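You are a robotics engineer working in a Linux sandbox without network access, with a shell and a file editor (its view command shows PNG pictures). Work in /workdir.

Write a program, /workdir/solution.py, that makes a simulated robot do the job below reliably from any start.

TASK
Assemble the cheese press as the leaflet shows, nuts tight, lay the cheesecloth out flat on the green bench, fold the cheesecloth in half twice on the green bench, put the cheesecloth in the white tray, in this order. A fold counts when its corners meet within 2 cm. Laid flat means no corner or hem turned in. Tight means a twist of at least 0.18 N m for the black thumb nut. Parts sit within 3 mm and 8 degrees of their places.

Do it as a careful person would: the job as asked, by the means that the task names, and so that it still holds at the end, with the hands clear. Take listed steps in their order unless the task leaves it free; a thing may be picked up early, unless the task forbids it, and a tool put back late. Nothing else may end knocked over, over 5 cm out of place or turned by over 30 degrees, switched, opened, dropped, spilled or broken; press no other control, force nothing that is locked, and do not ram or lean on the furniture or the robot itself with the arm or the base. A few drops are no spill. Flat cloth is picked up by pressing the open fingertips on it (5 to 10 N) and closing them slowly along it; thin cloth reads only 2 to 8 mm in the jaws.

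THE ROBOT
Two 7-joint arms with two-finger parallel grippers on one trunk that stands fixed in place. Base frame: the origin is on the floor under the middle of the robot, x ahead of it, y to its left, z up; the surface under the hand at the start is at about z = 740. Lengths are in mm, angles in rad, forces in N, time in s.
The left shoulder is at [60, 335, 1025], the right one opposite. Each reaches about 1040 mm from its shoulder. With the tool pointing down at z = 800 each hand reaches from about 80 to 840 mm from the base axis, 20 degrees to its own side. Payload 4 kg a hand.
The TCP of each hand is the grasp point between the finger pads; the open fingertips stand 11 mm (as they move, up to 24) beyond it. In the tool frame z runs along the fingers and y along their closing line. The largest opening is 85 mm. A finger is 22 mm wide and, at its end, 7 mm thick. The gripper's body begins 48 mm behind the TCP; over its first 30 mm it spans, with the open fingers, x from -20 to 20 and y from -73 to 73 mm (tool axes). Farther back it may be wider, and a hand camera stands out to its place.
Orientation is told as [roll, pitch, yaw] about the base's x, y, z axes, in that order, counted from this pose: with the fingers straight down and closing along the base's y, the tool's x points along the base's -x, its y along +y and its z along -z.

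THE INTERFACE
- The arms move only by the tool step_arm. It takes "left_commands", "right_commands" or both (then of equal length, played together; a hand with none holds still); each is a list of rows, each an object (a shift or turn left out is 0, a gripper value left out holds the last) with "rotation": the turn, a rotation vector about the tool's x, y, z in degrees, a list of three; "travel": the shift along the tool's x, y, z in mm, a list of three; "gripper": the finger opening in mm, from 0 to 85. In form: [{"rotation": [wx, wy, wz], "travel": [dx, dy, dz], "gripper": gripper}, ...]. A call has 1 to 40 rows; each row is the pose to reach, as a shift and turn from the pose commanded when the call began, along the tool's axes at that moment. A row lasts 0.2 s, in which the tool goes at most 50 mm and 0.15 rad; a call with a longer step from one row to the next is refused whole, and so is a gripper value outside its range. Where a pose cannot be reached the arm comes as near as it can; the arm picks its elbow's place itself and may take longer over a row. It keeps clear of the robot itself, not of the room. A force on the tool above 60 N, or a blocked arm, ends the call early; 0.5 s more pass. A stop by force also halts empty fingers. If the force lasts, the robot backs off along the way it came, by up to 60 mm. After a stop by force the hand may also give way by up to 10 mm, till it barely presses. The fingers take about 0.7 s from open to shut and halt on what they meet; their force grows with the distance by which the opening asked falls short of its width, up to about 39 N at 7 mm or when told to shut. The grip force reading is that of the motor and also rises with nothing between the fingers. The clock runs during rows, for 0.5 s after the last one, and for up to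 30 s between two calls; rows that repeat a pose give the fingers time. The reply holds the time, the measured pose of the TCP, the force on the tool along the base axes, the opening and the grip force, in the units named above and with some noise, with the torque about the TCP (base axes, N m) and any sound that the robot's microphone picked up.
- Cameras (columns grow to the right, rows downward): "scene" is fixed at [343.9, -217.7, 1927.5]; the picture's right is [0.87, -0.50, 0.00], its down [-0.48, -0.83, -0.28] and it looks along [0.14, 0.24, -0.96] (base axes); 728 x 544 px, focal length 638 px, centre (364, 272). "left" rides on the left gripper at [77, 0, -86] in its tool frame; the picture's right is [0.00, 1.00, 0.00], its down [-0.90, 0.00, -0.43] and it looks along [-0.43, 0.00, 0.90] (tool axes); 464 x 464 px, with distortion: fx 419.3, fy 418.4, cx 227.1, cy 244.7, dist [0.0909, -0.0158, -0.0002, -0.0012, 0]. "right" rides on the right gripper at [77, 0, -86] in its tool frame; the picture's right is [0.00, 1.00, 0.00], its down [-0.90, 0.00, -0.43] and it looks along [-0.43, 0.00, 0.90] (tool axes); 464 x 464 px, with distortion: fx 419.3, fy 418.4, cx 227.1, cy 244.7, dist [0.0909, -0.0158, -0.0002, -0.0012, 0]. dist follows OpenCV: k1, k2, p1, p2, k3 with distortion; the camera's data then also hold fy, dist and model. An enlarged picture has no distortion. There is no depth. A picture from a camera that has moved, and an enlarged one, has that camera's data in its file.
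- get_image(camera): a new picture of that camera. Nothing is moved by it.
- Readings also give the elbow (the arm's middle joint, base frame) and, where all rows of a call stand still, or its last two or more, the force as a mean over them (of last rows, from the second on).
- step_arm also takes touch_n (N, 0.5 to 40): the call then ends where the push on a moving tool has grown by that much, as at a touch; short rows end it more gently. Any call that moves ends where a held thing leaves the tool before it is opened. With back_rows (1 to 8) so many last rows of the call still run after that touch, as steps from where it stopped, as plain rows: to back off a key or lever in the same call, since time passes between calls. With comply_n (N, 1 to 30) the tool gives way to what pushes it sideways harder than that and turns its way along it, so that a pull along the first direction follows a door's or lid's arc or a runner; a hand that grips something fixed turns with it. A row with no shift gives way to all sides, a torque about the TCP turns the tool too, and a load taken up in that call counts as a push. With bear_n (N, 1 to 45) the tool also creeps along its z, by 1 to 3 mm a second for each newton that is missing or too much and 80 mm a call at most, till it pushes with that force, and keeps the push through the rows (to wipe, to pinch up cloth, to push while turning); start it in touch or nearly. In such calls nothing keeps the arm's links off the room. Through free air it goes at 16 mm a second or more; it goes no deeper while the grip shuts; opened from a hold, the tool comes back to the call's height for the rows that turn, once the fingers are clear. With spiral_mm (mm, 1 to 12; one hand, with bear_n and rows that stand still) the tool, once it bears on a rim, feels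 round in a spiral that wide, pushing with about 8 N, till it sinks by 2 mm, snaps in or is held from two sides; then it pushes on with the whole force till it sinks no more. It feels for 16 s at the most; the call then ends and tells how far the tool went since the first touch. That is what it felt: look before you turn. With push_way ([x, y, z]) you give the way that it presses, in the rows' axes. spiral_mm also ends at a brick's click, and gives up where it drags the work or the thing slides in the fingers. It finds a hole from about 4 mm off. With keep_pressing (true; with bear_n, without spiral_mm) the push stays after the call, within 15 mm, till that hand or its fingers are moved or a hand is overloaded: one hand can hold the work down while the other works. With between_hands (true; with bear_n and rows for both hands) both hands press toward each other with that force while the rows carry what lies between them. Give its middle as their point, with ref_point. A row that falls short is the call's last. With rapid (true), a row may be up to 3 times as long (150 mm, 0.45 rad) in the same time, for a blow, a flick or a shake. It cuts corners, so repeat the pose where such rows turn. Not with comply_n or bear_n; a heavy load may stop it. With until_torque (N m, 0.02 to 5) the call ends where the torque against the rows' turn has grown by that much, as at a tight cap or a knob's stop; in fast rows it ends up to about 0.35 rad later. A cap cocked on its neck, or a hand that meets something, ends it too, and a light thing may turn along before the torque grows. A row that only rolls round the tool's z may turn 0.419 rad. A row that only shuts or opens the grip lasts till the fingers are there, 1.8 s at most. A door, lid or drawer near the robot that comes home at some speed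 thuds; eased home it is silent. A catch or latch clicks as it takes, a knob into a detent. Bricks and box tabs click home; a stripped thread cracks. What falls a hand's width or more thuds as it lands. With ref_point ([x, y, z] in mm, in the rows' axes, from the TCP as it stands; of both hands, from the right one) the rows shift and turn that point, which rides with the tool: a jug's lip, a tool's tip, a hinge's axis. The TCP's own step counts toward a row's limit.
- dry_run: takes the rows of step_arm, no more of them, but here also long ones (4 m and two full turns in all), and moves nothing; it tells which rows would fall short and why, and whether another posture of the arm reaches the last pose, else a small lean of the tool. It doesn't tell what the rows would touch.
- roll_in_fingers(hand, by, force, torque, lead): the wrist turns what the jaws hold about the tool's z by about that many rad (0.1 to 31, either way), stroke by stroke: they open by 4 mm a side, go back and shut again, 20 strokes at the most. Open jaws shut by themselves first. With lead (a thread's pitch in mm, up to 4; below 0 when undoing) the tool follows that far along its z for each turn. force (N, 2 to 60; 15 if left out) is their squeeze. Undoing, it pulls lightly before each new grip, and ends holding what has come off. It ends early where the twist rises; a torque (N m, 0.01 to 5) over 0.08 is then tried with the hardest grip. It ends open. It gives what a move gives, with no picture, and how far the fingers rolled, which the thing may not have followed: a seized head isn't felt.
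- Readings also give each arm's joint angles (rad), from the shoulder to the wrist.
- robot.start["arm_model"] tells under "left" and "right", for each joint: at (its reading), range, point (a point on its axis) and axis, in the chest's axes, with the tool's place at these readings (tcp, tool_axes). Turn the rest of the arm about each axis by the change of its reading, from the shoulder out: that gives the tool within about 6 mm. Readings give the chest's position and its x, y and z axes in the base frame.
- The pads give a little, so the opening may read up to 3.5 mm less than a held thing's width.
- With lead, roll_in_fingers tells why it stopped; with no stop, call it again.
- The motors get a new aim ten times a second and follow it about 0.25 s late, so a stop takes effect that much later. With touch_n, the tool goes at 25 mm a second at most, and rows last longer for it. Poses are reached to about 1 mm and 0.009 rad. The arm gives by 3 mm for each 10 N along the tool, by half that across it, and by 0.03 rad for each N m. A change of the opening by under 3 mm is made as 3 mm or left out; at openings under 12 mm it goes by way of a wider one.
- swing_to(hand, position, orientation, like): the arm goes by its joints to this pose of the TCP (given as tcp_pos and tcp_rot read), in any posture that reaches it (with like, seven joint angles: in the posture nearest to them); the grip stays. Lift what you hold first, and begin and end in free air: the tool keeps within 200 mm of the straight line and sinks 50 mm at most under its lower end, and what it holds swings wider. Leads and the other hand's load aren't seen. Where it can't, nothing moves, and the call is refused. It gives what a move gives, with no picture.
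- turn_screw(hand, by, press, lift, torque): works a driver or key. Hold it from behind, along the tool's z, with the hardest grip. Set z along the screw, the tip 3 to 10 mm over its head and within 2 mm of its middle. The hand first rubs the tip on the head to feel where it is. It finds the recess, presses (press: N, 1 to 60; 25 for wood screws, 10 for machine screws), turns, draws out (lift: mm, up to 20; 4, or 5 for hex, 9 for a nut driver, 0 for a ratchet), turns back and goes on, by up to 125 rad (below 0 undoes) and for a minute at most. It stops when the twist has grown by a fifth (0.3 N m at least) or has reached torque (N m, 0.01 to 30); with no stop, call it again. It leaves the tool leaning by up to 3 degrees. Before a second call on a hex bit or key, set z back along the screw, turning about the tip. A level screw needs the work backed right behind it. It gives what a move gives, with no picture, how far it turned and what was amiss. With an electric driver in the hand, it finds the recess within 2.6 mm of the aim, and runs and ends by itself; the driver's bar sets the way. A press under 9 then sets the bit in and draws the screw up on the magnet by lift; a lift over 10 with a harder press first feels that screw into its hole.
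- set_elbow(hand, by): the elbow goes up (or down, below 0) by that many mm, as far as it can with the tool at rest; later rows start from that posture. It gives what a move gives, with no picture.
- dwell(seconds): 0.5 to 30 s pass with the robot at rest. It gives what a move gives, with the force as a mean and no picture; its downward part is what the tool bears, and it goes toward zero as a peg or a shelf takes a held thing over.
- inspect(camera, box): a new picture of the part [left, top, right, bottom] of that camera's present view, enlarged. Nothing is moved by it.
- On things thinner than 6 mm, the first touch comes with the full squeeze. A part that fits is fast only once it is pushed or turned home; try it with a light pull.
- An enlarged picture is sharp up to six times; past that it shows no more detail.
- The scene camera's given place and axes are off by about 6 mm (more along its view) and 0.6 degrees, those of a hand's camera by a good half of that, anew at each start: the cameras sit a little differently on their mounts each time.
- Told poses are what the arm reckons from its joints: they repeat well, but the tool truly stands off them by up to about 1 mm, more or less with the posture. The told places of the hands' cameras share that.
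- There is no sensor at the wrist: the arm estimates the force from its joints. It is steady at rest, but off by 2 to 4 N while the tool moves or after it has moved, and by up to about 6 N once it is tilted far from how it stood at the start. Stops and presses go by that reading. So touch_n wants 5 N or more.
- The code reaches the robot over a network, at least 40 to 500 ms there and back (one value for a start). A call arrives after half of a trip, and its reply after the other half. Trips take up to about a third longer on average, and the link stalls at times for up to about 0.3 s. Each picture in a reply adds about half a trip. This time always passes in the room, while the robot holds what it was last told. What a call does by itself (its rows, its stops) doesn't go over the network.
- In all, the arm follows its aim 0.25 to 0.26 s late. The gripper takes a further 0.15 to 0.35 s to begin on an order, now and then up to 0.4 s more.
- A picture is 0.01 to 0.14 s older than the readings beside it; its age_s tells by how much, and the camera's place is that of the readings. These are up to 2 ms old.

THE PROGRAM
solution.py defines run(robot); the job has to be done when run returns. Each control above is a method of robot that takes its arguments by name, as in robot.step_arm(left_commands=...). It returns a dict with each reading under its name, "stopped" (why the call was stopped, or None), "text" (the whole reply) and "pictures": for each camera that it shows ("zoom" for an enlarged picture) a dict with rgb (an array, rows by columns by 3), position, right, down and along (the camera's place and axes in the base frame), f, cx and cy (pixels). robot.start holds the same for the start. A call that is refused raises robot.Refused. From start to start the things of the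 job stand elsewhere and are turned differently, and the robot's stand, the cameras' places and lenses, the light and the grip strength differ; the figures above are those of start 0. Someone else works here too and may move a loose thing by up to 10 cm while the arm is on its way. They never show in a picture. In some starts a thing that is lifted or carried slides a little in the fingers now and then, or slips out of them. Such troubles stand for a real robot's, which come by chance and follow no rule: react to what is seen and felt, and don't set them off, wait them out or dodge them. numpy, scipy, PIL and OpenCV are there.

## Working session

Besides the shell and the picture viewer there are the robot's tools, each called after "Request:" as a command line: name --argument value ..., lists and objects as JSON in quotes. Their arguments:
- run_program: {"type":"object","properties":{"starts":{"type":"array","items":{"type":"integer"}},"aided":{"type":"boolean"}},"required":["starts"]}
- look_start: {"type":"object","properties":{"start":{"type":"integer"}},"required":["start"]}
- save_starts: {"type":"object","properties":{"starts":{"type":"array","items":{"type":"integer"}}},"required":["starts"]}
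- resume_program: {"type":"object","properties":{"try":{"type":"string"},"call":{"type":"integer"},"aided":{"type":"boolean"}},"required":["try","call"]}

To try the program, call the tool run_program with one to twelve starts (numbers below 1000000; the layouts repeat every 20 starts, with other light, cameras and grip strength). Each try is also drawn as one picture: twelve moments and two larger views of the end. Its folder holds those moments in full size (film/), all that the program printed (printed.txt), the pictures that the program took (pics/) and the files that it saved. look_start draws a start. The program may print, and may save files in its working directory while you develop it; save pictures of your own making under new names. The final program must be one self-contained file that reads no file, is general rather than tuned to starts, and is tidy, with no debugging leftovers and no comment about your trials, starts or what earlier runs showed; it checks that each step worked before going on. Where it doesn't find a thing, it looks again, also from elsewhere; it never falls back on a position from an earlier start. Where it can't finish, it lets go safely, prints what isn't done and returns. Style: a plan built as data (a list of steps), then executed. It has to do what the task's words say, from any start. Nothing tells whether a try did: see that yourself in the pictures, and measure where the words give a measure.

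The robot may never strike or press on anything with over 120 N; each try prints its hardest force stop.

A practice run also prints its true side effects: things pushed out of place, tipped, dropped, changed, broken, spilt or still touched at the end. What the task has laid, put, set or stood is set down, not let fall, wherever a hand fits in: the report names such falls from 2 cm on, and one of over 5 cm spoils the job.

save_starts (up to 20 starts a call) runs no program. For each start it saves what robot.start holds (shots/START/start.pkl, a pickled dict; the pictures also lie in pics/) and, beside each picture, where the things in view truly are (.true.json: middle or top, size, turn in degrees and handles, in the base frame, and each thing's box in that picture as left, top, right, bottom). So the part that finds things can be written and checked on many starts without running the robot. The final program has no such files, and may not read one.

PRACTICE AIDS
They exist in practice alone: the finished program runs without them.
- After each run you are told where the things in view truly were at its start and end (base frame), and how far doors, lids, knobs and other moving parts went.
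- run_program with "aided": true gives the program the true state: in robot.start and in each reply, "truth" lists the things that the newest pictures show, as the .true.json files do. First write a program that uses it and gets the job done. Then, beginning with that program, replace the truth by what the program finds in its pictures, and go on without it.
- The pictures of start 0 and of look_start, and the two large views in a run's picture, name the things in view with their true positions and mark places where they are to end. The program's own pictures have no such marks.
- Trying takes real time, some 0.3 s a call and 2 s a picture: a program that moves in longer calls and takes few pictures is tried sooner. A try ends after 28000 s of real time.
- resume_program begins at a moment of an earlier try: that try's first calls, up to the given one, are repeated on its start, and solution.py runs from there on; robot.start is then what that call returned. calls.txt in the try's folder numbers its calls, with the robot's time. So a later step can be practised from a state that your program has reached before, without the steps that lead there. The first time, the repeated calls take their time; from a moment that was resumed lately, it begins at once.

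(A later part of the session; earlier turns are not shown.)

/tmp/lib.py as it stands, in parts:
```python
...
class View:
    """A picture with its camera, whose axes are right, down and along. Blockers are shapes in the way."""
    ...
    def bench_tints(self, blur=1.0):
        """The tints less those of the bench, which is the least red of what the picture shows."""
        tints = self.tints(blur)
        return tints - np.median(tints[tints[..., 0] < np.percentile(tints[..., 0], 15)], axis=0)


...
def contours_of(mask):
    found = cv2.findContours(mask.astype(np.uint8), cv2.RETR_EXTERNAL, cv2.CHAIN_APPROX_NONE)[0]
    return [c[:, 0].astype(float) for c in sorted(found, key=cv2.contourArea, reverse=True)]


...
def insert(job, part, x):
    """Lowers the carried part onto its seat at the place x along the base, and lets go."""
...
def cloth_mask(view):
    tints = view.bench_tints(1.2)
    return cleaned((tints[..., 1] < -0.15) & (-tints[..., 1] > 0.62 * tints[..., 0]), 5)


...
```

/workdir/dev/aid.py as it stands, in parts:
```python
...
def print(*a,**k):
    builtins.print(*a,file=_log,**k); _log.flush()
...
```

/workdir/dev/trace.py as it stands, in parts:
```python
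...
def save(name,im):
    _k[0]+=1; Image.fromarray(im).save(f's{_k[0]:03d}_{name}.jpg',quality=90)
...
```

View /workdir/v/a.png

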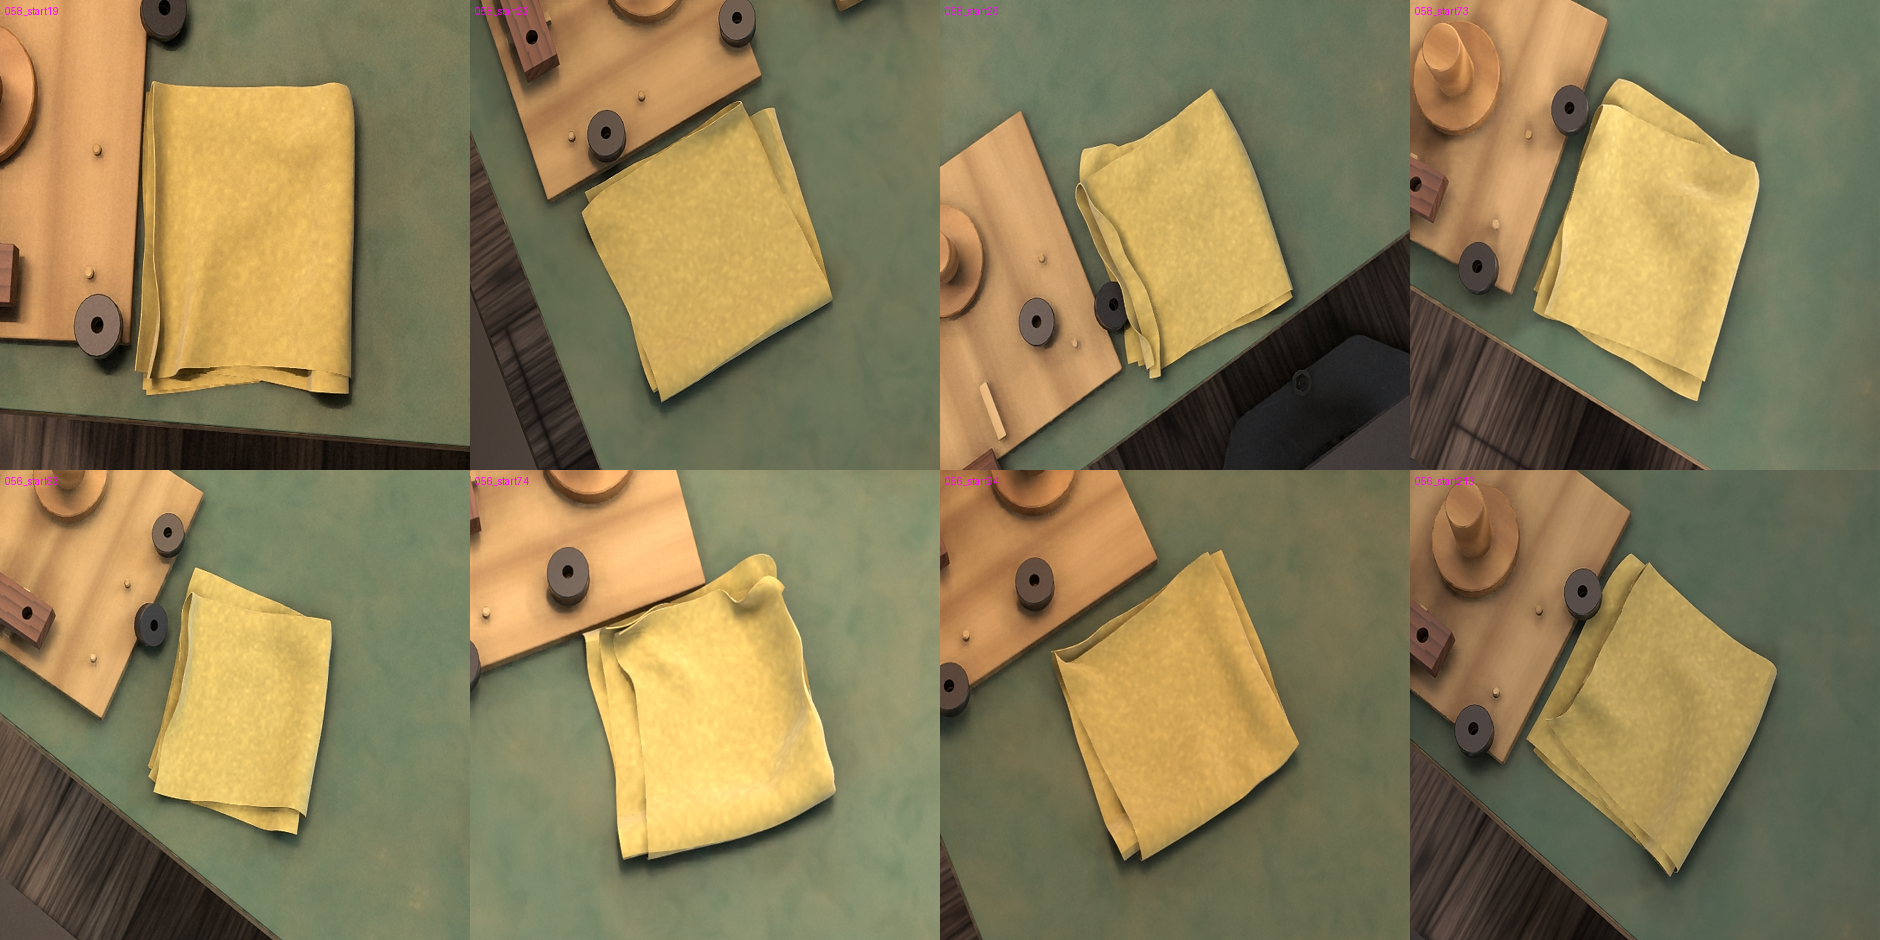

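```bash
cd /workdir; ls shots | tr '\n' ' '; python3 - <<'E'
import json,glob,numpy as np
for n in range(20):
    f=sorted(glob.glob(f'shots/{n}/pics/*scene*.true.json'))
    if not f: continue
    T=json.load(open(f[0])); T=T if isinstance(T,list) else T['things']
    if n==0: print([t['name'] for t in T]); 
    out=[]
    for t in T:
        if any(k in t['name'] for k in('base','tray','board','cheesecloth')):
            p=t.get('centre',t.get('top',t.get('middle'))); out.append(f"{t['name'][-9:]} {np.rint(p[:2]).astype(int).tolist()} {t.get('turn_deg',t.get('turn',''))}")
    print(n,*out,sep=' | ')
print([t for t in T if 'tray' in t['name']])
E
```

```text
0 1 10 11 12 13 14 15 16 17 18 19 2 3 4 5 6 7 8 9 ['cheese press base', 'cheese hoop', 'wooden follower', 'press bar', 'black thumb nut', 'black thumb nut', 'cheesecloth', 'green bench', 'cloth tray', 'press parts board', 'white tray']
0 | ress base [691, 265]  | eesecloth [504, -19]  | loth tray [678, -311]  | rts board [450, 325]  | hite tray [678, -311] 
1 | ress base [638, 226]  | eesecloth [454, -79]  | loth tray [523, -358]  | hite tray [523, -358]  | rts board [392, 278] 
2 | ress base [597, 275]  | eesecloth [451, 38]  | loth tray [566, -282]  | hite tray [566, -282]  | rts board [354, 316] 
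3 | ress base [660, 356]  | eesecloth [492, 28]  | loth tray [585, -265]  | rts board [396, 364]  | hite tray [585, -265] 
4 | ress base [595, 347]  | eesecloth [427, -9]  | loth tray [564, -308]  | rts board [341, 327]  | hite tray [564, -308] 
5 | ress base [585, 391]  | eesecloth [446, 37]  | loth tray [532, -245]  | rts board [359, 368]  | hite tray [532, -245] 
6 | ress base [635, 329]  | eesecloth [522, -5]  | loth tray [576, -262]  | rts board [400, 325]  | hite tray [576, -262] 
7 | ress base [595, 396]  | eesecloth [403, 36]  | loth tray [479, -266]  | rts board [368, 346]  | hite tray [479, -266] 
8 | ress base [740, 286]  | eesecloth [646, -12]  | loth tray [673, -318]  | rts board [501, 289]  | hite tray [673, -318] 
9 | ress base [694, 291]  | eesecloth [608, -14]  | loth tray [625, -311]  | rts board [450, 325]  | hite tray [625, -311] 
10 | ress base [603, 394]  | eesecloth [499, 72]  | loth tray [453, -253]  | hite tray [453, -253]  | rts board [352, 365] 
11 | ress base [668, 334]  | eesecloth [467, 3]  | loth tray [538, -322]  | rts board [408, 320]  | hite tray [538, -322] 
12 | ress base [630, 204]  | eesecloth [525, -115]  | loth tray [598, -360]  | rts board [402, 207]  | hite tray [598, -360] 
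13 | ress base [640, 304]  | eesecloth [509, -70]  | loth tray [595, -349]  | rts board [383, 280]  | hite tray [595, -349] 
14 | ress base [592, 342]  | eesecloth [412, 29]  | loth tray [527, -323]  | rts board [349, 321]  | hite tray [527, -323] 
15 | ress base [602, 333]  | eesecloth [404, 48]  | loth tray [527, -281]  | rts board [350, 375]  | hite tray [527, -281] 
16 | ress base [620, 285]  | eesecloth [482, 20]  | loth tray [455, -320]  | hite tray [455, -320]  | rts board [338, 298] 
17 | ress base [593, 345]  | eesecloth [472, 1]  | loth tray [472, -388]  | rts board [342, 259]  | hite tray [472, -388] 
18 | ress base [626, 271]  | eesecloth [527, 39]  | loth tray [518, -263]  | hite tray [518, -263]  | rts board [386, 336] 
19 | ress base [690, 213]  | eesecloth [559, -65]  | loth tray [576, -362]  | rts board [443, 273]  | hite tray [576, -362] 
[{'name': 'cloth tray', 'top': [576.0, -362.0, 744.0], 'size': [234.0, 234.0], 'yaw': -113.0}, {'name': 'white tray', 'centre': [576.0, -362.0, 755.0], 'size': [240.0, 240.0, 30.0], 'yaw': -113.0, 'tilt': 0, 'foot_top_z': [740.0, 770.0], 'box': [485, 220, 582, 329]}]
```

```bash
cd /workdir; cat dev/[1-5][0-9]_*.py > /tmp/lib.py; cat > /tmp/t1.py <<'E'
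import sys,pickle,glob; sys.path.insert(0,'/tmp')
from lib import *
from PIL import Image
ims=[]
for f in ['runs/058_start18/s05_zF0.pkl','runs/058_start18/s06_near.pkl','runs/058_start26/s10_sight.pkl','runs/058_start19/s10_sight.pkl']:
    d=pickle.load(open(f,'rb')); v=View(d[0]); m=cloth_mask(v); im=v.rgb.copy()
    cv2.drawContours(im,[c.astype(np.int32) for c in contours_of(m)],-1,(255,0,255),1); ims.append(cv2.resize(im,(480,480)))
Image.fromarray(np.hstack(ims)).save('v/a.png')
E
python3 /tmp/t1.py
```

```text
(no output)
```

View /workdir/v/a.png

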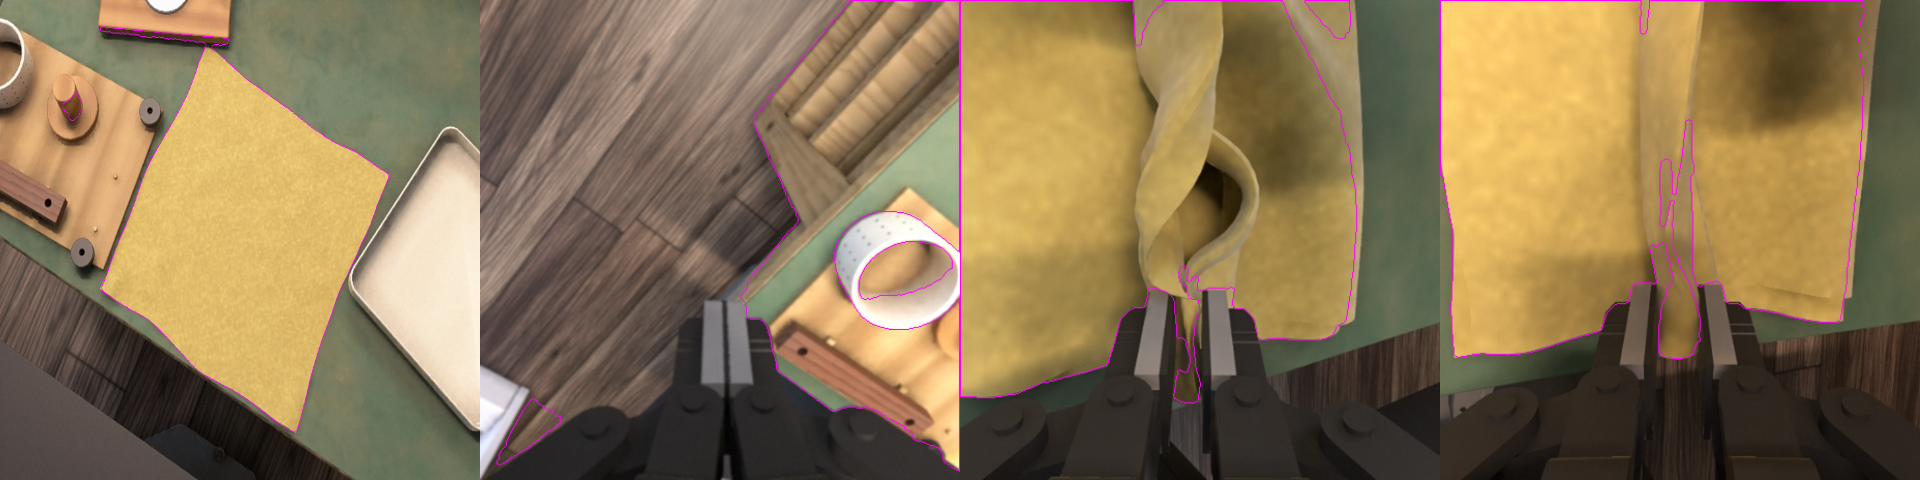

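```bash
cd /workdir; cat > /tmp/t1.py <<'E'
import sys,pickle,glob; sys.path.insert(0,'/tmp')
from lib import *
np.set_printoptions(precision=2,suppress=True)
for f,pts in [('runs/058_start26/s10_sight.pkl',[(388,300),(375,100),(60,200),(300,280),(430,200),(420,380),(200,150)]),('runs/058_start19/s10_sight.pkl',[(400,270),(415,100),(60,200),(300,280),(450,200),(420,380),(220,100)]),('runs/058_start22/s10_sight.pkl',[]),('runs/058_start18/s05_zF0.pkl',[])]:
    d=pickle.load(open(f,'rb')); v=View(d[0]); t=v.bench_tints(1.2)
    print(f,[t[y,x] for x,y in pts])
print(v.size)
s=v.size[0]/480
for x,y in [(150,36),(200,42),(160,15),(250,250),(100,180),(72,105),(75,108)]: print(t[int(y*v.size[1]/480),int(x*s)])
E
python3 /tmp/t1.py; python3 - <<'E'
from PIL import Image, ImageDraw
import glob
fs=sorted(glob.glob('/workdir/runs/058_start*/s10_sight.png'))
W=Image.new('RGB',(4*464,2*464))
for i,f in enumerate(fs):
    im=Image.open(f).convert('RGB'); ImageDraw.Draw(im).text((5,5),f.split('/')[3],fill=(255,0,255)); W.paste(im,((i%4)*464,(i//4)*464))
W.save('/workdir/v/a.png')
E
```

```text
runs/058_start26/s10_sight.pkl [array([-0.02, -0.02, -0.  ], dtype=float32), array([ 0.21, -0.08,  0.34], dtype=float32), array([ 0.27, -0.37,  0.62], dtype=float32), array([ 0.29, -0.38,  0.32], dtype=float32), array([ 0.  , -0.04,  0.02], dtype=float32), array([ 0.32,  0.06, -0.32], dtype=float32), array([ 0.27, -0.33,  0.47], dtype=float32)]
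runs/058_start19/s10_sight.pkl [array([ 0.04, -0.02, -0.01], dtype=float32), array([ 0.16, -0.01,  0.11], dtype=float32), array([ 0.25, -0.31,  0.72], dtype=float32), array([ 0.27, -0.34,  0.47], dtype=float32), array([ 0.  , -0.02,  0.06], dtype=float32), array([ 0.37,  0.05, -0.67], dtype=float32), array([ 0.25, -0.22,  0.49], dtype=float32)]
runs/058_start22/s10_sight.pkl []
runs/058_start18/s05_zF0.pkl []
[728. 544.]
[ 0.38 -0.27 -0.93]
[ 0.38 -0.26 -0.96]
[ 0.38 -0.07  0.08]
[ 0.24 -0.31  0.44]
[ 0.33 -0.13  0.32]
[ 0.52 -0.41 -0.44]
[ 0.57 -0.47 -0.65]
```

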